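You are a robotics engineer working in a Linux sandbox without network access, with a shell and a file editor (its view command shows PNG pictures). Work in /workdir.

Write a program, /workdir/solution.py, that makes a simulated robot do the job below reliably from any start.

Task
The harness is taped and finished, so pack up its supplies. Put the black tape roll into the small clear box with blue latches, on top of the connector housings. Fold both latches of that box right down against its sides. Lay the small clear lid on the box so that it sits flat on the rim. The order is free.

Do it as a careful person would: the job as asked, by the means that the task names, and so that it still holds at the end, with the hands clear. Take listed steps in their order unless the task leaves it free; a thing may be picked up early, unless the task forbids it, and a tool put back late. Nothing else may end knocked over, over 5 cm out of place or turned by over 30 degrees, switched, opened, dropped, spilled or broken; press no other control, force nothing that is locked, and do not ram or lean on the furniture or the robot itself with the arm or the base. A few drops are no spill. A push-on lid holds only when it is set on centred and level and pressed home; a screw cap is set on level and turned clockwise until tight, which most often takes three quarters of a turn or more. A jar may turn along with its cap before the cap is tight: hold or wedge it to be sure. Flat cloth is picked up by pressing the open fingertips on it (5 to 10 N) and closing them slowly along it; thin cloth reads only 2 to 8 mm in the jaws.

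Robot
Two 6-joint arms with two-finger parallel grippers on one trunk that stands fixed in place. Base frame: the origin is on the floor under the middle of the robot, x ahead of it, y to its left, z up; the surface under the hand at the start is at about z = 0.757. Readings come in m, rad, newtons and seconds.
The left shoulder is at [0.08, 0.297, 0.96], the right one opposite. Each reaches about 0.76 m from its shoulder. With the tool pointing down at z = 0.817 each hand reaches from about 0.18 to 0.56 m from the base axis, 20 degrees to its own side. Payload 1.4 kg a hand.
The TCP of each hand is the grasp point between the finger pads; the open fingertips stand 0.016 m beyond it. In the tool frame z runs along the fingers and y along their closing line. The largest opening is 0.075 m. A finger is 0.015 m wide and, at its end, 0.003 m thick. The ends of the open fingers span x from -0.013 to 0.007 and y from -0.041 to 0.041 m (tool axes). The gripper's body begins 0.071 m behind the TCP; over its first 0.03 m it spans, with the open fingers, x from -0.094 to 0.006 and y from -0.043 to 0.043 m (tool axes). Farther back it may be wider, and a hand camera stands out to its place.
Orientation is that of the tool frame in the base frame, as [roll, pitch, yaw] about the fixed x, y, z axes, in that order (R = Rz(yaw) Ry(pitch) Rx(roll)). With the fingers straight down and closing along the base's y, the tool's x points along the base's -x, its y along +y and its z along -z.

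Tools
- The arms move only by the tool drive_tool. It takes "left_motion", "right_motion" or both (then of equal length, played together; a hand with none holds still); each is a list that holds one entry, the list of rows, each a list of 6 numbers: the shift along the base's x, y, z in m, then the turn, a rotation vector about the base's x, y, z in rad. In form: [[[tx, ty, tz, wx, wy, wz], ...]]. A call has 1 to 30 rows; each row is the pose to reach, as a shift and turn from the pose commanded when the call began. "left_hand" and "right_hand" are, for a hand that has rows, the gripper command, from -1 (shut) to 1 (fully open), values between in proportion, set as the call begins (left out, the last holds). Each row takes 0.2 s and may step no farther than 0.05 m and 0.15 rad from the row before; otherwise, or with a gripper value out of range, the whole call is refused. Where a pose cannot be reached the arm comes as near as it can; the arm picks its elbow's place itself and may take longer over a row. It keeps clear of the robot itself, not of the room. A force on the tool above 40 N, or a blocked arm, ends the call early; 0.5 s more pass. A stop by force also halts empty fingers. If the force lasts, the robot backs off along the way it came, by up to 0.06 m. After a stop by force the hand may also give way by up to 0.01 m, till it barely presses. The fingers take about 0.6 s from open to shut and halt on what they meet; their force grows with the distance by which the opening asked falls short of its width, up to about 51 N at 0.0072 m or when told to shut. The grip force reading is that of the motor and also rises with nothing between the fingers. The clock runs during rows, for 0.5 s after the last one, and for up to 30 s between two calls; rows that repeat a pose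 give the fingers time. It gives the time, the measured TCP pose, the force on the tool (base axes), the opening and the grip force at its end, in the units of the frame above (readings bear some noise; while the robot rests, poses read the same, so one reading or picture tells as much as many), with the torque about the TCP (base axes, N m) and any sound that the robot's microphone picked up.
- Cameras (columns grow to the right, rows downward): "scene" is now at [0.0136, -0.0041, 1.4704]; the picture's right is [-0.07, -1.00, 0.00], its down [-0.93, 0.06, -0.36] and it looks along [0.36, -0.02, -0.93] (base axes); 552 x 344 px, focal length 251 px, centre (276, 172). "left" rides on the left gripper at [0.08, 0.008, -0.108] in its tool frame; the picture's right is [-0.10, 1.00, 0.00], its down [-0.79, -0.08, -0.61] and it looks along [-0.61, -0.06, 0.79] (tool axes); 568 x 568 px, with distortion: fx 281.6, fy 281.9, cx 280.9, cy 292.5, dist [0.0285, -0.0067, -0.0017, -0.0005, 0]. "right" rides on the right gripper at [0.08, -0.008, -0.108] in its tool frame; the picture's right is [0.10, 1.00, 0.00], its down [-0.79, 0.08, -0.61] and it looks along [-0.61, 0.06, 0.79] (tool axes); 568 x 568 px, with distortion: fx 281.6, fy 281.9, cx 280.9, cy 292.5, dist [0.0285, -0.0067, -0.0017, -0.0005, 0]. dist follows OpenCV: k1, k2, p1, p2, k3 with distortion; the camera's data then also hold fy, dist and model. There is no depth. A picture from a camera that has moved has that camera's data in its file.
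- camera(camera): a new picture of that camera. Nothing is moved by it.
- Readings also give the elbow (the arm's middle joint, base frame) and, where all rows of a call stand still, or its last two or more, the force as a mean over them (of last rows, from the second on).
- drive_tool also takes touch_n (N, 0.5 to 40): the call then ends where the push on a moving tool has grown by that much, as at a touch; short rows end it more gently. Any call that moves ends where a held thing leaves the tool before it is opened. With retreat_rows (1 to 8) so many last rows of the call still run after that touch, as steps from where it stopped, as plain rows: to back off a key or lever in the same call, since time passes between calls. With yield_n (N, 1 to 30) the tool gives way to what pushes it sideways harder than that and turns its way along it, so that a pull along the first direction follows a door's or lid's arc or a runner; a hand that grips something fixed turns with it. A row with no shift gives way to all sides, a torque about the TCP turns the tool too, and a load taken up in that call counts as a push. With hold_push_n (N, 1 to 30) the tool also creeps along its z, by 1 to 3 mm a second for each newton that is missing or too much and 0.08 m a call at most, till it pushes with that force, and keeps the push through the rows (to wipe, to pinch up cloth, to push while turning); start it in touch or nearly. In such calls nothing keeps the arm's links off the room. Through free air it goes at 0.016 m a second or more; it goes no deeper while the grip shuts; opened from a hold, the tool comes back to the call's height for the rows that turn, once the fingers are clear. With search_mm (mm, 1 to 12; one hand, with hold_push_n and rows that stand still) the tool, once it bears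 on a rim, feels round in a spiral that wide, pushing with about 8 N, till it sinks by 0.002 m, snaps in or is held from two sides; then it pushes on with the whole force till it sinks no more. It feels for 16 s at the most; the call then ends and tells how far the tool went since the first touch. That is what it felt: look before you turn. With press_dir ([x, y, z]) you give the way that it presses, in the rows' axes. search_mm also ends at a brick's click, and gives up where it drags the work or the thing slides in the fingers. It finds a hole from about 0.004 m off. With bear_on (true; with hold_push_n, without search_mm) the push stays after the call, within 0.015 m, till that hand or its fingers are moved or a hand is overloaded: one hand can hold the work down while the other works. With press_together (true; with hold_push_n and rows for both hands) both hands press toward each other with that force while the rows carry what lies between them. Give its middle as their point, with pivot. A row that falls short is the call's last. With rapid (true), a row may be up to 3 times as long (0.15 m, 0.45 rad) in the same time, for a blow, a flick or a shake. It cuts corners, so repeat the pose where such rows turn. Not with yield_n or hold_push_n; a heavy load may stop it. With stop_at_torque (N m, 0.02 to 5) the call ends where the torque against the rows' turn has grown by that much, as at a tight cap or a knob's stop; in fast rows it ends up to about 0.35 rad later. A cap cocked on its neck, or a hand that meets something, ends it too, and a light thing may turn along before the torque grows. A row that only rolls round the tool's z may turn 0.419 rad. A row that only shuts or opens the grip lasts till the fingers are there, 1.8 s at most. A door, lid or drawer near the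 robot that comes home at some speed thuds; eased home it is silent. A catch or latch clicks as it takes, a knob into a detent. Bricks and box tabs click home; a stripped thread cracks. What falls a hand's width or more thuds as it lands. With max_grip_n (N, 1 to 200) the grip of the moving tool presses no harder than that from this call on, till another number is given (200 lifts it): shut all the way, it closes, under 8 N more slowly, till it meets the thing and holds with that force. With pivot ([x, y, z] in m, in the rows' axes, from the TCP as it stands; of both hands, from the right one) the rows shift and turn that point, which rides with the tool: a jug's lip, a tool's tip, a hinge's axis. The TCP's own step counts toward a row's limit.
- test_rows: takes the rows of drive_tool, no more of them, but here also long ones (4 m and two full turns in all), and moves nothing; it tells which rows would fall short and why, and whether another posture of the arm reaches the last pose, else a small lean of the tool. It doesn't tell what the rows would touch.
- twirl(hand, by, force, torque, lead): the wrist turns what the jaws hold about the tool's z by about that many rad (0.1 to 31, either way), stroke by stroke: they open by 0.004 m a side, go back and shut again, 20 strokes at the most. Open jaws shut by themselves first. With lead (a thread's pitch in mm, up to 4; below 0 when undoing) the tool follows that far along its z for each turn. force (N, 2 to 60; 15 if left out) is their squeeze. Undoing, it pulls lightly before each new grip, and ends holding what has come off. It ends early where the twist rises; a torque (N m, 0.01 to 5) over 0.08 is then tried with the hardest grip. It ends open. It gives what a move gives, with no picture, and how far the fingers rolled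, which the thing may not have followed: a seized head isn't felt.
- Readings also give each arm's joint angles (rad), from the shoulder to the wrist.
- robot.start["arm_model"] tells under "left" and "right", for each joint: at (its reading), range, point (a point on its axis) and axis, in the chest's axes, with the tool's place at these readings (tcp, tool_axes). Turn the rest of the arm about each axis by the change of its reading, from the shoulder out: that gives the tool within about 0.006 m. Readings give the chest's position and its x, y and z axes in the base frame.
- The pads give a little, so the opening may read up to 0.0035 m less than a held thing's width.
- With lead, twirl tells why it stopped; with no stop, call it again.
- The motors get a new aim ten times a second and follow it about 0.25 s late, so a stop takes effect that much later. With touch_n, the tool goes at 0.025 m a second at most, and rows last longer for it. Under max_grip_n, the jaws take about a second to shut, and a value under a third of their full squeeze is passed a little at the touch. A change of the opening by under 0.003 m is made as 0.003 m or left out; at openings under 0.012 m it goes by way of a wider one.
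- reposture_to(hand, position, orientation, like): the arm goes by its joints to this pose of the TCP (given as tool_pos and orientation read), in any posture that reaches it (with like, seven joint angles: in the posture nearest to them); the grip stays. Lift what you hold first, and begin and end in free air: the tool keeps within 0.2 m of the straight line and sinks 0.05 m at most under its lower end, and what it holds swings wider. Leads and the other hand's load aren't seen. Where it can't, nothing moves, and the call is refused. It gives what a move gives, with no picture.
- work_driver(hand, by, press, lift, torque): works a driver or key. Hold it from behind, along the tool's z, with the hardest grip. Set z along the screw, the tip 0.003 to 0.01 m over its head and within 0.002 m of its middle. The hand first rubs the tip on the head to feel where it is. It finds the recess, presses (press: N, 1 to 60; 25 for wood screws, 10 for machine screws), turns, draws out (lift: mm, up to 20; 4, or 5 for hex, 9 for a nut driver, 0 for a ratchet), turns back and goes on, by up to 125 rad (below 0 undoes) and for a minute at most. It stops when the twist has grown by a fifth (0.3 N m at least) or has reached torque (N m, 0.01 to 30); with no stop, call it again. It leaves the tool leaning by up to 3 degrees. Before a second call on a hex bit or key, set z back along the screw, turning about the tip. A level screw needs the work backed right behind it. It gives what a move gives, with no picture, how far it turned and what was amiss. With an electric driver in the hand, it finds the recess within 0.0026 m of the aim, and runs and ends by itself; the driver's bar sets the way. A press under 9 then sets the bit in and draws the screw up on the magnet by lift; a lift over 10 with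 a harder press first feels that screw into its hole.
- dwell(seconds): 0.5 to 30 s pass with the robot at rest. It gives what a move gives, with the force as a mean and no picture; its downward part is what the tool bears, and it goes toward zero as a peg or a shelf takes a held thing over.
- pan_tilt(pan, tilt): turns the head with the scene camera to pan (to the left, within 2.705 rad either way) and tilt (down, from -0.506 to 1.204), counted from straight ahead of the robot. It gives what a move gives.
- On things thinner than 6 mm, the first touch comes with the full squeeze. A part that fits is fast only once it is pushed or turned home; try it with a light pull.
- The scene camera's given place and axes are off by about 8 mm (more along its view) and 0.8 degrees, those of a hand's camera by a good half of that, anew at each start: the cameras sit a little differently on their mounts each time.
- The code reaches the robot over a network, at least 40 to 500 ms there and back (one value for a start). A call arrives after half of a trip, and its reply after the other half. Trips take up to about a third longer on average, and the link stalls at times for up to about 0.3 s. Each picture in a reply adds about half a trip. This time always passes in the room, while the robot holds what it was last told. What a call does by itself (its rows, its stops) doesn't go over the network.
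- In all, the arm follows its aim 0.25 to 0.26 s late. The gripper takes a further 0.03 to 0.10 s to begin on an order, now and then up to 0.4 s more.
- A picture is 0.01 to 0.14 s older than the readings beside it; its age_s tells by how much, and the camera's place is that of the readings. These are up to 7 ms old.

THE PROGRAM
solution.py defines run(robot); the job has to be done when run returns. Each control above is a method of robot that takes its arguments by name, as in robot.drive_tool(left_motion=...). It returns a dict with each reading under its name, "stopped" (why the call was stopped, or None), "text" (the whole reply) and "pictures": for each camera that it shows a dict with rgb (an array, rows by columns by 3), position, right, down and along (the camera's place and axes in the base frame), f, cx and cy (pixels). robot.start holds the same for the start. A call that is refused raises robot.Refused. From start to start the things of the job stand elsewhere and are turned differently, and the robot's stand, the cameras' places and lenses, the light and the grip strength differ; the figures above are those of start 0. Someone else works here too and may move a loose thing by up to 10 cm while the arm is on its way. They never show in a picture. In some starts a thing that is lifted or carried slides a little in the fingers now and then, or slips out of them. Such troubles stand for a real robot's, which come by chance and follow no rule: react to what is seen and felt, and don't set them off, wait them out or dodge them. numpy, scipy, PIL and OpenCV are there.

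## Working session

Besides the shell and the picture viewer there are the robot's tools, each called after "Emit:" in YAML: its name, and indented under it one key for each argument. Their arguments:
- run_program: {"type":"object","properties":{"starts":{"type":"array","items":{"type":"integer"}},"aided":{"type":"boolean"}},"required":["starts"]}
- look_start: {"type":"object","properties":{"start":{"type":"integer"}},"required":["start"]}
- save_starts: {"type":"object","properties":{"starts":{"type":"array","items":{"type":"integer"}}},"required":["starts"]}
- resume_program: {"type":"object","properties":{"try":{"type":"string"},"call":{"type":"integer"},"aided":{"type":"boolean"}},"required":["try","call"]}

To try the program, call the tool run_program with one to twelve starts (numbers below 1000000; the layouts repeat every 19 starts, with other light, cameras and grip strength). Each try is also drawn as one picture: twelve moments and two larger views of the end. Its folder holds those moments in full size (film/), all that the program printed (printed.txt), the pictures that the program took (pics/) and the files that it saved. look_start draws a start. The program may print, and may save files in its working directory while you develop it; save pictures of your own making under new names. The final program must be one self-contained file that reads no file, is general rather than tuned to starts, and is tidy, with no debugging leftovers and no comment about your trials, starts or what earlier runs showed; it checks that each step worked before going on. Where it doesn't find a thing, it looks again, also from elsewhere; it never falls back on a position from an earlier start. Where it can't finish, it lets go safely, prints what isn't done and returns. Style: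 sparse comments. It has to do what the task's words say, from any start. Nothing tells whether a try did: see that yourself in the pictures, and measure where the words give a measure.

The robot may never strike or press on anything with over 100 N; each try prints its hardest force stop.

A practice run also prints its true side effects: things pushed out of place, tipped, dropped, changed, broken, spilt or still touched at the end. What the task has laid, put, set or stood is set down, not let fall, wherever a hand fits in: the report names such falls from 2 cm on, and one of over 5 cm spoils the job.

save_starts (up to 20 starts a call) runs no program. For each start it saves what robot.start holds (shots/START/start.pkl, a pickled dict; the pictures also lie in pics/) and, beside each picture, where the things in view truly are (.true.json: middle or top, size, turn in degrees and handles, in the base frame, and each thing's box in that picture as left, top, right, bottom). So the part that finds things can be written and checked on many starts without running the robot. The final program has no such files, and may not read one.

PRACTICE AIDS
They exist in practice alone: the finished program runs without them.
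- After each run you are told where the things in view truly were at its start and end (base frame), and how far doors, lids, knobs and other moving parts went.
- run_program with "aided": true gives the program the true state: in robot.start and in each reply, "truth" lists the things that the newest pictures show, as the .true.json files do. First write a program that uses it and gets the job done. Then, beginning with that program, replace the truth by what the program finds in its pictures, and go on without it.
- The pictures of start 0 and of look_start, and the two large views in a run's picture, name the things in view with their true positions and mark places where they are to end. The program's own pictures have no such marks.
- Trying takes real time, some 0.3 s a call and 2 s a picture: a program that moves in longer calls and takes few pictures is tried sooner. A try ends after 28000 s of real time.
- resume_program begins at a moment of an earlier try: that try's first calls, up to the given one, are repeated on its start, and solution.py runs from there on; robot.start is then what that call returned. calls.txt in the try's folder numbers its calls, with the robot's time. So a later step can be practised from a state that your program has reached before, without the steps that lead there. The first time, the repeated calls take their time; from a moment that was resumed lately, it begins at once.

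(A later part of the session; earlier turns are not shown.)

Emit:
run_program:
  starts: [3,8,9,10,11,12]
  aided: true

```text
start 3: the program ran to its end; ended at 1197 s after 587 calls; force stops 0; side effects: none; picture: runs/042_start3/film.png
truly, at the start (base frame, m): left latch of the small parts box middle [0.605, 0.087, 0.833], turned to 180.0 degrees (shut 0.0, open 180.0); right latch of the small parts box middle [0.485, 0.124, 0.833], turned to 180.0 degrees (shut 0.0, open 180.0); insulating tape middle [0.638, -0.168, 0.778], turned -126.0 degrees; small parts box middle [0.545, 0.105, 0.796], turned 163.0 degrees; small box lid middle [0.357, -0.04, 0.779], turned 84.0 degrees; small box rim top [0.545, 0.105, 0.824], turned 163.0 degrees; connector housing middle [0.511, 0.1, 0.778], turned -88.0 degrees; connector housing middle [0.52, 0.129, 0.778], turned -99.0 degrees; connector housing middle [0.502, 0.071, 0.778], turned 140.0 degrees; connector housing middle [0.529, 0.158, 0.778], turned 91.0 degrees; connector housing middle [0.55, 0.12, 0.778], turned -178.0 degrees; connector housing middle [0.54, 0.091, 0.778], turned 162.0 degrees; connector housing middle [0.531, 0.062, 0.778], turned -128.0 degrees; connector housing middle [0.559, 0.149, 0.778], turned 70.0 degrees; connector housing middle [0.57, 0.082, 0.778], turned -39.0 degrees; connector housing middle [0.579, 0.111, 0.778], turned 51.0 degrees
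truly, at the end (base frame, m): left latch of the small parts box middle [0.612, 0.094, 0.803], turned to -0.0 degrees (shut 0.0, open 180.0); right latch of the small parts box middle [0.488, 0.133, 0.803], turned to -0.0 degrees (shut 0.0, open 180.0); insulating tape middle [0.553, 0.118, 0.799], turned -63.0 degrees; small parts box middle [0.55, 0.113, 0.796], turned 162.0 degrees; small box lid middle [0.548, 0.126, 0.834], turned 164.0 degrees; small box rim top [0.55, 0.113, 0.824], turned 162.0 degrees
truly, parts that move: left latch of the small parts box turns from 0 (shut) to 180 (open) degrees: 180 at the start, -0 to 180 on the way, -0 at the end; right latch of the small parts box turns from 0 (shut) to 180 (open) degrees: 180 at the start, -0 to 180 on the way, -0 at the end; tester power switch turns from -22 (shut) to 22 (open) degrees: -22 at the start, -22 to -22 on the way, -22 at the end; test button slides from 0 (shut) to 4 (open) mm: -0 at the start, -0 to -0 on the way, -0 at the end
['a latch was not squeezed flat.', 'the box is not as it was expected.', 'the lid has moved.'] [(515, ' lid 1 1 z 65 yaw 0 tilt 0'), (587, ' lid 6 -12 z 65 yaw 2 tilt 0')]

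start 8: the program ran to its end; ended at 1012 s after 548 calls; force stops 0; side effects: none; picture: runs/042_start8/film.png
truly, at the start (base frame, m): left latch of the small parts box middle [0.626, 0.016, 0.815], turned to 180.0 degrees (shut 0.0, open 180.0); right latch of the small parts box middle [0.509, 0.061, 0.815], turned to 180.0 degrees (shut 0.0, open 180.0); insulating tape middle [0.502, -0.226, 0.76], turned 122.0 degrees; small parts box middle [0.567, 0.039, 0.779], turned 159.0 degrees; small box lid middle [0.378, -0.139, 0.761], turned -53.0 degrees; small box rim top [0.567, 0.039, 0.806], turned 159.0 degrees; connector housing middle [0.533, 0.036, 0.76], turned -92.0 degrees; connector housing middle [0.544, 0.064, 0.76], turned -103.0 degrees; connector housing middle [0.522, 0.007, 0.76], turned 136.0 degrees; connector housing middle [0.555, 0.092, 0.76], turned 87.0 degrees; 6-way harness connector middle [0.573, 0.184, 0.756], turned -130.0 degrees; connector housing middle [0.562, 0.024, 0.76], turned 158.0 degrees; connector housing middle [0.573, 0.053, 0.76], turned 178.0 degrees; connector housing middle [0.551, -0.004, 0.76], turned -132.0 degrees; connector housing middle [0.584, 0.081, 0.76], turned 66.0 degrees; small black harness plug middle [0.549, 0.267, 0.754], turned 135.0 degrees
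truly, at the end (base frame, m): left latch of the small parts box middle [0.647, -0.004, 0.786], turned to -0.0 degrees (shut 0.0, open 180.0); right latch of the small parts box middle [0.537, 0.064, 0.786], turned to -0.0 degrees (shut 0.0, open 180.0); insulating tape middle [0.603, 0.03, 0.779], turned 46.0 degrees; small parts box middle [0.592, 0.03, 0.779], turned 148.0 degrees; small box lid middle [0.377, -0.14, 0.761], turned -53.0 degrees; small box rim top [0.592, 0.03, 0.806], turned 148.0 degrees
truly, parts that move: left latch of the small parts box turns from 0 (shut) to 180 (open) degrees: 180 at the start, -0 to 180 on the way, -0 at the end; right latch of the small parts box turns from 0 (shut) to 180 (open) degrees: 180 at the start, -0 to 180 on the way, -0 at the end; tester power switch turns from -22 (shut) to 22 (open) degrees: -22 at the start, -22 to -22 on the way, -22 at the end; test button slides from 0 (shut) to 4 (open) mm: -0 at the start, -0 to -0 on the way, -0 at the end
['the right arm did not get through: out of reach.', 'the box is not as it was expected.', 'the box is out of reach.', 'the lid has moved.', 'the box has moved.', 'the box has moved.', 'the box has moved.', 'the box has moved.', 'the box has moved.', 'the box has moved.', 'the box has moved.', 'the box has moved.', 'the box has moved.', 'the box has moved.'] []

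start 9: the program ran to its end; ended at 774 s after 398 calls; force stops 0; side effects: none; picture: runs/042_start9/film.png
truly, at the start (base frame, m): left latch of the small parts box middle [0.529, 0.062, 0.821], turned to 180.0 degrees (shut 0.0, open 180.0); right latch of the small parts box middle [0.481, -0.054, 0.821], turned to 180.0 degrees (shut 0.0, open 180.0); insulating tape middle [0.581, -0.181, 0.768], turned 152.0 degrees; small parts box middle [0.505, 0.004, 0.785], turned -113.0 degrees; small box lid middle [0.362, -0.182, 0.767], turned -137.0 degrees; small box rim top [0.505, 0.004, 0.812], turned -113.0 degrees; connector housing middle [0.451, -0.007, 0.766], turned 176.0 degrees; connector housing middle [0.479, -0.018, 0.766], turned -14.0 degrees; connector housing middle [0.463, 0.022, 0.766], turned 154.0 degrees; connector housing middle [0.508, -0.03, 0.766], turned -4.0 degrees; grey lead terminal farther from the olive bench middle [0.542, -0.237, 0.759], turned 166.0 degrees; connector housing middle [0.491, 0.01, 0.766], turned -94.0 degrees; connector housing middle [0.536, -0.042, 0.766], turned -136.0 degrees; connector housing middle [0.519, -0.002, 0.766], turned -113.0 degrees; connector housing middle [0.475, 0.05, 0.766], turned -112.0 degrees; connector housing middle [0.503, 0.038, 0.766], turned 136.0 degrees
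truly, at the end (base frame, m): left latch of the small parts box middle [0.535, 0.06, 0.792], turned to -0.0 degrees (shut 0.0, open 180.0); right latch of the small parts box middle [0.48, -0.057, 0.792], turned to -0.0 degrees (shut 0.0, open 180.0); insulating tape middle [0.508, 0.002, 0.781], turned 152.0 degrees; small parts box middle [0.507, 0.002, 0.785], turned -115.0 degrees; small box lid middle [0.499, -0.014, 0.822], turned -117.0 degrees; small box rim top [0.507, 0.002, 0.812], turned -115.0 degrees
truly, parts that move: left latch of the small parts box turns from 0 (shut) to 180 (open) degrees: 180 at the start, -0 to 180 on the way, -0 at the end; right latch of the small parts box turns from 0 (shut) to 180 (open) degrees: 180 at the start, -0 to 180 on the way, -0 at the end; tester power switch turns from -22 (shut) to 22 (open) degrees: -22 at the start, -22 to -22 on the way, -22 at the end; test button slides from 0 (shut) to 4 (open) mm: -0 at the start, -0 to -0 on the way, -0 at the end
[] [(327, ' lid 0 0 z 65 yaw 0 tilt 0'), (398, ' lid 18 -0 z 65 yaw -2 tilt 0')]

start 10: the program ran to its end; ended at 751 s after 415 calls; force stops 0; side effects: none; picture: runs/042_start10/film.png
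truly, at the start (base frame, m): left latch of the small parts box middle [0.472, 0.183, 0.82], turned to 180.0 degrees (shut 0.0, open 180.0); right latch of the small parts box middle [0.423, 0.067, 0.82], turned to 180.0 degrees (shut 0.0, open 180.0); insulating tape middle [0.626, 0.014, 0.766], turned 121.0 degrees; small parts box middle [0.448, 0.125, 0.784], turned -113.0 degrees; small box lid middle [0.346, -0.06, 0.766], turned 24.0 degrees; small box rim top [0.448, 0.125, 0.811], turned -113.0 degrees; connector housing middle [0.394, 0.114, 0.765], turned 175.0 degrees; connector housing middle [0.422, 0.102, 0.765], turned -14.0 degrees; connector housing middle [0.45, 0.091, 0.765], turned -4.0 degrees; connector housing middle [0.406, 0.142, 0.765], turned 154.0 degrees; connector housing middle [0.434, 0.131, 0.765], turned -94.0 degrees; connector housing middle [0.478, 0.079, 0.765], turned -136.0 degrees; connector housing middle [0.462, 0.119, 0.765], turned -113.0 degrees; connector housing middle [0.418, 0.171, 0.765], turned -112.0 degrees; connector housing middle [0.49, 0.107, 0.765], turned -44.0 degrees; connector housing middle [0.446, 0.159, 0.765], turned 136.0 degrees
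truly, at the end (base frame, m): left latch of the small parts box middle [0.476, 0.185, 0.791], turned to -0.0 degrees (shut 0.0, open 180.0); right latch of the small parts box middle [0.418, 0.069, 0.791], turned to -0.0 degrees (shut 0.0, open 180.0); insulating tape middle [0.452, 0.13, 0.779], turned 136.0 degrees; small parts box middle [0.447, 0.127, 0.784], turned -117.0 degrees; small box lid middle [0.461, 0.124, 0.821], turned 62.0 degrees; small box rim top [0.447, 0.127, 0.811], turned -117.0 degrees
truly, parts that move: left latch of the small parts box turns from 0 (shut) to 180 (open) degrees: 180 at the start, -0 to 180 on the way, -0 at the end; right latch of the small parts box turns from 0 (shut) to 180 (open) degrees: 180 at the start, -0 to 180 on the way, -0 at the end; test button slides from 0 (shut) to 4 (open) mm: -0 at the start, -0 to -0 on the way, -0 at the end; tester power switch turns from -22 (shut) to 22 (open) degrees: -22 at the start, -22 to -22 on the way, -22 at the end
[] [(345, ' lid 1 -3 z 65 yaw 1 tilt 0'), (415, ' lid -4 14 z 65 yaw -1 tilt 0')]

start 11: the program ran to its end; ended at 870 s after 431 calls; force stops 0; side effects: none; picture: runs/042_start11/film.png
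truly, at the start (base frame, m): left latch of the small parts box middle [0.505, 0.083, 0.832], turned to 180.0 degrees (shut 0.0, open 180.0); right latch of the small parts box middle [0.386, 0.042, 0.832], turned to 180.0 degrees (shut 0.0, open 180.0); insulating tape middle [0.552, -0.168, 0.779], turned -31.0 degrees; small parts box middle [0.446, 0.063, 0.796], turned -161.0 degrees; small box lid middle [0.421, -0.238, 0.778], turned 43.0 degrees; small box rim top [0.446, 0.063, 0.823], turned -161.0 degrees; connector housing middle [0.402, 0.096, 0.777], turned 127.0 degrees; connector housing middle [0.431, 0.106, 0.777], turned 106.0 degrees; connector housing middle [0.412, 0.067, 0.777], turned -62.0 degrees; connector housing middle [0.441, 0.077, 0.777], turned -142.0 degrees; connector housing middle [0.46, 0.116, 0.777], turned -160.0 degrees; connector housing middle [0.422, 0.038, 0.777], turned -52.0 degrees; connector housing middle [0.47, 0.087, 0.777], turned 88.0 degrees; connector housing middle [0.451, 0.048, 0.777], turned -161.0 degrees; connector housing middle [0.432, 0.01, 0.777], turned 176.0 degrees; connector housing middle [0.48, 0.058, 0.777], turned -3.0 degrees
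truly, at the end (base frame, m): left latch of the small parts box middle [0.51, 0.075, 0.803], turned to -0.0 degrees (shut 0.0, open 180.0); right latch of the small parts box middle [0.386, 0.035, 0.803], turned to -0.0 degrees (shut 0.0, open 180.0); insulating tape middle [0.452, 0.051, 0.792], turned -9.0 degrees; small parts box middle [0.448, 0.055, 0.796], turned -162.0 degrees; small box lid middle [0.449, 0.056, 0.833], turned 18.0 degrees; small box rim top [0.448, 0.055, 0.823], turned -162.0 degrees
truly, parts that move: left latch of the small parts box turns from 0 (shut) to 180 (open) degrees: 180 at the start, -0 to 180 on the way, -0 at the end; right latch of the small parts box turns from 0 (shut) to 180 (open) degrees: 180 at the start, -0 to 180 on the way, -0 at the end; tester power switch turns from -22 (shut) to 22 (open) degrees: -22 at the start, -22 to -22 on the way, -22 at the end; test button slides from 0 (shut) to 4 (open) mm: -0 at the start, -0 to -0 on the way, -0 at the end
['a latch did not go far enough.', 'the fingers missed what they were to take.'] [(368, ' lid 1 -0 z 65 yaw 0 tilt 0'), (431, ' lid -1 -1 z 65 yaw 0 tilt 0')]

start 12: the program ran to its end; ended at 1045 s after 550 calls; force stops 0; side effects: none; picture: runs/042_start12/film.png
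truly, at the start (base frame, m): left latch of the small parts box middle [0.5, 0.098, 0.816], turned to 180.0 degrees (shut 0.0, open 180.0); right latch of the small parts box middle [0.558, -0.014, 0.816], turned to 180.0 degrees (shut 0.0, open 180.0); insulating tape middle [0.644, -0.121, 0.763], turned -42.0 degrees; small parts box middle [0.529, 0.042, 0.78], turned -62.0 degrees; small box lid middle [0.329, -0.186, 0.763], turned 16.0 degrees; small box rim top [0.529, 0.042, 0.808], turned -62.0 degrees; grey lead terminal farther from the olive bench middle [0.537, -0.179, 0.754], turned 166.0 degrees; connector housing middle [0.503, -0.006, 0.762], turned -134.0 degrees; connector housing middle [0.488, 0.021, 0.762], turned -155.0 degrees; connector housing middle [0.474, 0.048, 0.762], turned -62.0 degrees; connector housing middle [0.53, 0.008, 0.762], turned 36.0 degrees; connector housing middle [0.515, 0.035, 0.762], turned -43.0 degrees; connector housing middle [0.501, 0.062, 0.762], turned -174.0 degrees; tester power switch middle [0.647, -0.226, 0.83], turned to -22.0 degrees (shut -22.0, open 22.0); connector housing middle [0.557, 0.022, 0.762], turned 47.0 degrees; small black harness plug middle [0.545, 0.293, 0.755], turned 132.0 degrees
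truly, at the end (base frame, m): left latch of the small parts box middle [0.501, 0.099, 0.787], turned to -0.0 degrees (shut 0.0, open 180.0); right latch of the small parts box middle [0.562, -0.015, 0.787], turned to -0.0 degrees (shut 0.0, open 180.0); insulating tape middle [0.528, 0.034, 0.776], turned -20.0 degrees; small parts box middle [0.531, 0.042, 0.78], turned -62.0 degrees; small box lid middle [0.548, 0.036, 0.818], turned -68.0 degrees; small box rim top [0.531, 0.042, 0.808], turned -62.0 degrees
truly, parts that move: left latch of the small parts box turns from 0 (shut) to 180 (open) degrees: 180 at the start, -0 to 180 on the way, -0 at the end; right latch of the small parts box turns from 0 (shut) to 180 (open) degrees: 180 at the start, -0 to 180 on the way, -0 at the end; tester power switch turns from -22 (shut) to 22 (open) degrees: -22 at the start, -22 to -22 on the way, -22 at the end; test button slides from 0 (shut) to 4 (open) mm: -0 at the start, -0 to -0 on the way, -0 at the end
['the box is not as it was expected.', 'the tape has moved.', 'the tape has moved.', 'the lid has moved.'] [(478, ' lid -0 -4 z 65 yaw 0 tilt 0'), (550, ' lid 13 12 z 65 yaw -6 tilt 0')]
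```

```bash
cd /workdir && ls && ls src dev runs | head -150 && wc -l src/*.py
```

```text
cal
dev
pics
runs
shots
solution.py
src
start0
dev:
a.png
an1.py
b.png
base0.py
build.sh
cal0.pkl
cal1.pkl
cal7.pkl
calib.py
camerr.py
drawbox.py
dry.py
e1.py
e2.py
e3.py
e4.py
e5.py
fake.py
fit1.py
kin0.py
lag.py
load.py
mont.py
o0.txt
o17.txt
plan1.py
sfm.py
src_v4
src_v5
sub.py
t1.py
t10.py
t11.py
t12.py
t13.py
t14.py
t15.py
t16.py
t17.py
t18.py
t19.py
t2.py
t20.py
t21.py
t22.py
t23.py
t24.py
t25.py
t26.py
t27.py
t28.py
t29.py
t3.py
t30.py
t31.py
t32.py
t33.py
t34.py
t35.py
t36.py
t37.py
t38.py
t39.py
t4.py
t40.py
t41.py
t42.py
t43.py
t44.py
t45.py
t46.py
t47.py
t5.py
t6.py
t7.py
t8.py
t9.py
tab.py
tcal.py
tips.py
which
x1.py
x10.py
x11.py
x12.py
x13.py
x14.py
x2.py
x3.py
x4.py
x5.py
x6.py
x7.py
x8.py
x9.py
x_common.py
z.py

runs:
002_start0
003_start0
004_start0
004_start17
004_start2
005_start0
006_start0
007_start0
008_start0
008_start1
008_start7
009_start0
010_start0
011_start0
012_start0
013_start0
014_start0
016_start0
016_start1
016_start2
016_start3
016_start4
016_start5
016_start6
016_start7
016_start8
016_start9
017_start10
017_start11
017_start12
017_start13
017_start14
017_start15
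017_start16
017_start17
017_start18
018_start0
019_start0
020_start0
021_start0
022_start0
023_start0
024_start0
025_start0
026_start0
027_start9
028_start9
029_start9
030_start9
031_start9
   67 src/a_geom.py
   99 src/b_kin.py
   75 src/c_body.py
  129 src/d_view.py
  238 src/e_calib.py
  213 src/f_box.py
  208 src/g_things.py
  228 src/h_rig.py
  259 src/i_plan.py
  411 src/j_job.py
 1927 total
```

```bash
cd /workdir && cat src/j_job.py
```

```text
# ---------------------------------------------------------------- the job

ROUNDS = 16
Carried = collections.namedtuple("Carried", "arm thing grasp width held")


class Job:
    def __init__(self, robot):
        self.rig = Rig(robot)
        self.arms = self.rig.arms
        self.rng = np.random.default_rng(0)
        self.table = WORK_AREA[2]
        self.box = self.home = self.tape = self.lid = self.tester = None
        self.holder = self.carried = self.way = None
        self.surveyed, self.lost, self.packed, self.flat = [], True, False, np.zeros(2, bool)

    def others(self, apart_from=None, floor=0.012):
        """Obstacles other than the box. The floor allows for the leads and small parts that lie about."""
        absent = (None, apart_from, self.carried and self.carried.thing)
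        things = [thing.obstacle() for thing in (self.tape, self.lid) if thing not in absent]
        return [slab(self.table + floor), CHEST, self.tester, *things]

    def everything(self, apart_from=None, floor=0.012):
        return self.others(apart_from, floor) + self.box.blocks()

    def anything(self):
        """Obstacles while it is not known where things are."""
        return [slab(self.table + 0.06), CHEST]

    def park(self, arm, blocks=None):
        if np.abs(arm.q - arm.rest).max() > 0.1:
            arm.travel(arm.rest, blocks or self.everything())

    def let_go(self):
        """Open and raise the hands, except that one which carries a thing keeps it."""
        if self.carried and abs(self.carried.arm.width - self.carried.held) > 0.5 * self.carried.held:
            self.forget_load()
        for arm in sorted(self.arms, key=lambda arm: arm is self.holder):
            if arm.tip[2] < self.table + 0.09:
                arm.relax()
                if not len(arm.load):
                    arm.open(arm.width + 0.02)
                    arm.withdraw(-0.025 * arm.pose[1][:, 2])
                arm.withdraw(max(self.table + 0.095 - arm.tip[2], 0.01) * Z)
            if not len(arm.load):
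                self.park(arm, self.anything())
        self.holder = None

    # ------------------------------------------------------------ looking

    def look_round(self, arm, targets, count, steep=False):
        if len(arm.load):
            return [arm.look()]
        views = []
        for q in viewpoints(arm, targets, count, self.anything(), self.rng, steep):
            arm.travel(q, self.anything(), 1)
            views.append(arm.look())
        self.park(arm, self.anything())
        return views

    def survey(self):
        """Look at the table from many postures, and fit the arms' errors and the table's height to the pictures."""
        self.rig.call("pan_tilt", pan=0, tilt=0.95)
        box = spot_box([self.rig.overview()], self.table)
        middle = box.centre if box else WORK_AREA
        views = self.look_round(self.rig.left, [middle, middle, WORK_AREA - 0.1 * X], 12)
        views += self.look_round(self.rig.right, [middle, WORK_AREA - [0.12, 0.13, 0], WORK_AREA + [0.07, -0.2, 0]], 15)
        table = calibrate(views, [arm.chain for arm in self.arms])
        if table is None:
            for arm in self.arms:
                arm.chain.error = ERROR_MEAN.copy()
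            raise Setback("the pictures do not fit together")
        self.table, self.surveyed = table, views
        return views

    def look_again(self):
        anywhere = [np.r_[self.rng.uniform(0.35, 0.68), self.rng.uniform(-0.4, 0.3), self.table] for _ in range(3)]
        places = [self.box and self.box.centre, self.tape and self.tape.top, self.lid and self.lid.centre]
        targets = [np.r_[place[:2], self.table + 0.01] for place in places if place is not None]
        targets += anywhere if len(targets) < 3 or self.lost else []
        return [view for arm in self.arms for view in self.look_round(arm, targets, len(targets) + 1, not self.lost)]

    def observe(self):
        """Find out how everything stands."""
        views = self.look_again() if self.surveyed else self.survey()
        self.lost = True
        box = find_box(views, self.table, self.box)
        LOG('observe', self, views, box)
        if box is None:
            raise Setback("the box was not found")
        if not self.box or np.linalg.norm(box.centre - self.box.centre) > 0.03:
            self.home = box
        old, self.box, carried = self.box, box, self.carried and self.carried.thing
        self.flat &= (box.folded > FOLDED) | bool(self.packed)
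        if self.packed:
            self.tape = Tape(following((self.tape.top, DOWN), old, box)[0], self.tape.scale)
        elif not isinstance(carried, Tape):
            self.tape = find_tape(views, self.table, box, self.tape)
            self.packed = self.tape and box.obstacle()(self.tape.top) < -0.01
        tape = [self.tape.obstacle()] if self.tape else []
        self.tester = self.tester or find_tester(self.surveyed, self.table, tape + [box.obstacle()])
        if not isinstance(carried, Lid):
            self.lid = find_lid(views, self.table, box, [self.tester] + tape, self.lid)
        LOG('observed', self, views)
        if not (self.tape and self.lid):
            raise Setback(f"the {'lid' if self.tape else 'tape'} was not found")
        self.lost = False

    def go_to(self, way):
        arm, other = way.arm, self.rig.other(way.arm)
        self.way = way
        if other is not self.holder:
            self.park(other)
        arm.travel(way.q[0], self.everything(), None if self.carried else opening(way.width))

    def check_box(self, view, folds=(0.02, 0.02)):
        box = self.box.refined([view], [0.004, 0.004, 0.0005, 0.03, 0.001, *folds])
        LOG('check', self, view, box)
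        if not box.fits([view], bare=True):
            raise Setback("the box is not as it was expected")
        self.box = box

    def come_to(self, way):
        """Bring a hand to the start of a way at the box, look, and return the poses for the box as it stands."""
        old = self.box
        self.go_to(way)
        self.check_box(way.arm.look())
        if np.linalg.norm(self.box.centre - old.centre) > 0.015:
            raise Setback("the box has moved")
        poses = [following(pose, old, self.box) for pose in way.poses]
        way.arm.settle(poses[0], 0.003)
        return poses

    # ------------------------------------------------------------ the box and its latches

    def take_box(self, way):
        arm, poses = way.arm, self.come_to(way)
        arm.slide(poses[1], step=0.01)
        arm.settle(poses[1], 0.002, 2)
        self.holder = arm
        arm.shut(30)
        LOG('took', self, arm)
        if not 0.001 < arm.width < 0.006:
            raise Setback("the fingers missed the wall of the box")
        return poses

    def leave_box(self):
        if self.holder:
            self.park(self.rig.other(self.holder))
            arm, self.holder = self.holder, None
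            arm.relax()
            arm.open(0.024)
            arm.withdraw(0.04 * Z)

    def move_box(self, centre, yaw):
        self.leave_box()
        goal = Box(np.r_[centre[:2], self.box.centre[2]], yaw, self.box.scale, self.box.folded)
        found = ranked(way for arm in self.arms for way in moving_ways(arm, self.box, self.others(), goal))
        if not found:
            raise Setback("the box cannot be turned")
        arm, grasp = found[0].arm, self.take_box(found[0])[1]
        box = self.box
        stages = [Box(box.centre + s * (goal.centre - box.centre), box.yaw + s * wrap(yaw - box.yaw, np.pi), box.scale,
                      box.folded) for s in np.linspace(0.2, 1, 5)]
        arm.slide(*[following(grasp, box, stage) for stage in stages], step=0.004)
        self.box = stages[-1]
        self.leave_box()
        self.check_box(arm.look())

    def hold_box(self, work, side):
        """Hold the box down so that the other hand can work on a latch. Returns the way of that hand."""
        cost, way, hold = paired(self.arms, work, self.box, self.others(), side)
        if self.holder:
            standing, aimed = (self.holder.balls(q)[0] for q in (self.holder.q, self.holder.aimed_joints()))
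            for option in work(self.rig.other(self.holder), self.box, self.others(), side):
                if option.cost < cost + 1 and arm_gap(option, standing, aimed) > 0.02:
                    return option
        if way is None:
            raise Setback("a latch is out of reach")
        self.leave_box()
        old = self.box
        self.take_box(hold)
        hold.arm.push(hold.arm.q, -HOLD_DOWN * Z)
        LOG('held', self, hold.arm)
        return way._replace(poses=[following(pose, old, self.box) for pose in way.poses])

    def tilt_latch(self, side):
        way = self.hold_box(tilting_ways, side)
        arm = way.arm
        _, *arc, clear = self.come_to(way)
        arm.slide(arc[0], step=0.01)
        arm.settle(arc[0], 0.002, 3)
        arm.shut(50)
        LOG('pinched', self, arm, side)
        if not 0.003 < arm.width < 0.014:
            raise Setback("the fingers missed a latch")
        arm.slide(*arc[1:], step=0.005)
        LOG('tilted', self, arm, side)
        across = arm.pose[1][:, 1]
        self.box = self.box.with_fold(side, np.arctan(-across[2] / (across @ self.box.out(side))))
        arm.relax()
        arm.open(way.width)
        arm.slide(clear)
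        self.check_latch(arm, side, TILTED)

    def sweep_latch(self, side):
        way = self.hold_box(sweeping_ways, side)
        arm, holder = way.arm, self.holder
        _, first, _, last, clear = self.come_to(way)
        out, held_at = self.box.out(side), holder.tip
        hub = shifted(last, -SWEEP_RADIUS * spoke(out, SWEEP_END))
        arm.slide(first, step=0.01)
        arm.settle(first, 0.002, 3)
        angle, force, slid = self.box.folded[side] - 0.5, 2.5, 0.0
        while angle < SWEEP_END - 0.2 and force < (23 if angle > 2.2 else 31):
            goal = shifted(hub, SWEEP_RADIUS * spoke(out, min(angle + 0.35, SWEEP_END - 0.15)))
            outward = np.clip(slid / 0.01, 0, 0.45)  # against the fingertips' sliding toward the hinge
            arm.push(arm.joints_for(goal), force * spoke(out, 0.62 * angle + 2.1 - outward))
            hub, held_at = shifted(hub, (holder.tip - held_at) * [1, 1, 0]), holder.tip
            reached = arm.tip - tip_of(hub) + FLEX * force * Z
            angle, before = np.arccos(np.clip(reached[2] / (SWEEP_RADIUS + 0.003), -1, 1)), angle
            slid = SWEEP_RADIUS * np.sin(angle) - reached @ out
            LOG('press %d a %.0f o %.0f' % (force, np.degrees(angle), 1e3 * reached @ out), self, arm, side)
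            force += 2.5 * (angle < before + 0.12)
        self.box = self.box.with_fold(side, min(angle, SWEEP_END))
        arm.relax()
        arm.withdraw(clear[0] - last[0] + 0.02 * Z)
        self.check_latch(arm, side, SWEPT)

    def squeeze_latch(self, side):
        self.leave_box()
        found = [way for arm in self.arms for way in squeezing_ways(arm, self.box, self.others(), side)[:1]]
        if not found:
            raise Setback("a latch is out of reach")
        way = min(found, key=lambda way: way.cost + 0.3 * np.abs(way.q[0] - way.arm.q).max())
        arm = way.arm
        _, bite, rolled, clear = self.come_to(way)
        for _ in range(4):
            arm.slide(bite, step=0.01)
            arm.settle(bite, 0.002, 3)
            arm.shut(200)
            LOG('bite', self, arm, side)
            if arm.width < 0.024:
                break
            arm.slide(rolled, step=0.002)
            LOG('rolled', self, arm, side)
            arm.open(way.width)
        if not 0.008 < arm.width < 0.024:
            raise Setback("a latch was not caught between the fingers")
        arm.open(0.04)
        above_lip = shifted(rolled, 0.008 * Z)
        arm.slide(above_lip, step=0.01)
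        arm.settle(above_lip, 0.0015, 3)
        arm.shut(200)
        LOG('flat', self, arm, side)
        if not 0.008 < arm.width < 0.0145:
            raise Setback("a latch was not squeezed flat")
        self.box, self.flat[side] = self.box.with_fold(side, np.pi), True
        arm.open(0.04)
        arm.slide(clear)
        self.check_box(arm.look())

    def check_latch(self, arm, side, fold):
        self.check_box(arm.look(), 0.02 + 0.2 * np.eye(2)[side])
        if self.box.folded[side] < fold:
            raise Setback("a latch did not go far enough")

    def fold_latches(self):
        while sides := [side for side in (0, 1) if not self.flat[side]]:
            side = min(sides, key=lambda side: latch_cost(self.arms, self.box, self.others(), side))
            if turn := handiest_turn(self.arms, self.box, self.others(), side):
                self.move_box(self.box.centre, self.box.yaw + turn)
            for stage, fold in ((self.tilt_latch, TILTED), (self.sweep_latch, SWEPT), (self.squeeze_latch, np.inf)):
                if self.box.folded[side] < fold:
                    stage(side)

    def box_astray(self):
        return (abs(wrap(self.box.yaw - self.home.yaw, np.pi)) > 0.3
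                or np.linalg.norm(self.box.centre - self.home.centre) > 0.03)

    # ------------------------------------------------------------ the tape and the lid

    def reach_for(self, thing, taking_ways, putting_ways):
        """Bring a hand over a thing. Returns its way and what it sees from there."""
        way = best_taking((way for arm in self.arms for way in taking_ways(arm, thing, self.everything(thing, -0.005))),
                          lambda way: putting_ways(way.arm, thing, way.poses[1], way.width, self.box, self.others(thing)))
        if way is None:
            raise Setback("a thing is out of reach")
        self.go_to(way)
        return way, way.arm.look()

    def pick_up(self, thing, way, poses, force, widths):
        arm, (over, grasp) = way.arm, poses
        arm.settle(over, 0.002)
        arm.slide(between(over, grasp, 0.45), step=0.008)
        arm.settle(between(over, grasp, 0.45), 0.002, 3)
        arm.slide(grasp, step=0.008)
        arm.settle(grasp, 0.0015, 3)
        arm.shut(force)
        LOG('grasped', self, arm)
        if not widths[0] < arm.width < widths[1]:
            raise Setback("the fingers missed what they were to take")
        p, R = arm.pose
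        p = p + (tip_of(grasp) - arm.tip) @ R[:, 1] * R[:, 1]  # the jaws centre the thing between them
        balls = thing.balls()
        arm.load = np.c_[(balls[:, :3] - p) @ R, balls[:, 3]]
        self.carried = Carried(arm, thing, (p, grasp[1]), way.width, arm.width)
        arm.slide(over, step=0.008)

    def way_down(self, putting_ways):
        arm, thing, grasp, width, _ = self.carried
        found = putting_ways(arm, thing, grasp, width, self.box, self.others())
        if not found:
            self.put_back()
            raise Setback("the box is out of reach")
        return found[0]

    def forget_load(self):
        self.carried.arm.load, self.carried = np.zeros((0, 4)), None

    def release(self):
        arm, width = self.carried.arm, self.carried.width
        self.forget_load()
        arm.open(width)
        arm.withdraw(0.05 * Z)

    def put_back(self):
        arm, grasp = self.carried.arm, self.carried.grasp
        arm.travel(arm.chain.reading(*shifted(grasp, 0.025 * Z)), self.everything())
        arm.slide(grasp, step=0.005)
        self.release()

    def pack_tape(self):
        if not self.carried:
            old = self.tape
            way, view = self.reach_for(old, tape_taking_ways, tape_putting_ways)
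            self.tape = old.refined([view], (0.002, 0.002, 0, 0))
            LOG('tape', self, view, old)
            if self.tape.agreement([view]) < 0.06:
                raise Setback("the tape has moved")
            self.pick_up(self.tape, way, [shifted(pose, self.tape.top - old.top) for pose in way.poses], 25,
                         (0.048, 0.072) if way.width == WIDEST else (0.007, 0.026))
        arm, (_, down) = self.carried.arm, self.come_to(self.way_down(tape_putting_ways))
        arm.slide(shifted(down, 0.012 * Z), step=0.015)
        arm.slide(shifted(down, -0.003 * Z), step=0.004)
        LOG('lowered', self, arm)
        self.release()
        self.tape = Tape(self.box.centre + (HOUSINGS + TAPE_HEIGHT) * Z, self.tape.scale)

    def lay_lid(self):
        if not self.carried:
            way, view = self.reach_for(self.lid, lid_taking_ways, lid_putting_ways)
            seen = self.lid.refined([view])
            LOG('lid', self, view, seen)
            distance, angle = apart((seen.centre, seen.axes), (self.lid.centre, self.lid.axes))
            if not self.lid.on_box and not (seen.fits([view]) and distance < 0.008 and angle < 0.08):
                raise Setback("the lid has moved")
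            self.pick_up(self.lid, way, way.poses, 25, (0.002, 0.009))
        way = self.way_down(lid_putting_ways)
        arm, down = way.arm, way.poses[1]
        self.go_to(way)
        view = arm.look(clear_load=True)
        seen = self.tape.refined([view], (0.002, 0.002, 0, 0))
        LOG('tape', self, view, seen)
        if seen.agreement([view]) < 0.03 or np.linalg.norm(seen.top - self.tape.top) > 0.006:
            raise Setback("the box has moved")
        arm.slide(shifted(down, 0.005 * Z), step=0.005)
        arm.settle(shifted(down, 0.005 * Z), 0.001)
        LOG('over', self, arm)
        arm.slide(shifted(down, -0.002 * Z), step=0.002)
        arm.settle(shifted(down, (arm.pose[0] - down[0]) * Z), 0.001, 3)
        LOG('home', self, arm)
        self.release()
        self.lid = Lid(self.box.rim(), rot(self.box.yaw * Z), True)

    # ------------------------------------------------------------ the whole

    def undone(self):
        """What remains to be done, in order: what is amiss, and the step that mends it."""
        box, tape, lid = self.box, self.tape, self.lid
        seated = lid and (np.linalg.norm(lid.centre - box.rim()) < 0.005
                          and abs(wrap(heading(lid.axes[:, 0]) - box.yaw, np.pi)) < 0.05)
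        steps = [(self.flat.all(), "the latches are not both folded down", self.fold_latches),
                 (not box or not self.box_astray(), "the box is not back in its place",
                  lambda: self.move_box(self.home.centre, self.home.yaw)),
                 (self.packed, "the tape is not in the box", self.pack_tape),
                 (seated, "the lid does not sit on the rim", self.lay_lid)]
        return [step[1:] for step in steps if not step[0]]

    def work(self):
        for _ in range(ROUNDS):
            try:
                self.way = None
                self.let_go()
                self.observe()
                if not self.undone():
                    return
                self.undone()[0][1]()
            except Setback as setback:
                print(f"Setback: {setback}.")
                if self.way:
                    self.way.arm.shunned.append(self.way.q[0])
        try:
            self.let_go()
            if self.carried:
                self.put_back()
                self.let_go()
        except Setback as setback:
            print(f"Setback: {setback}.")
```

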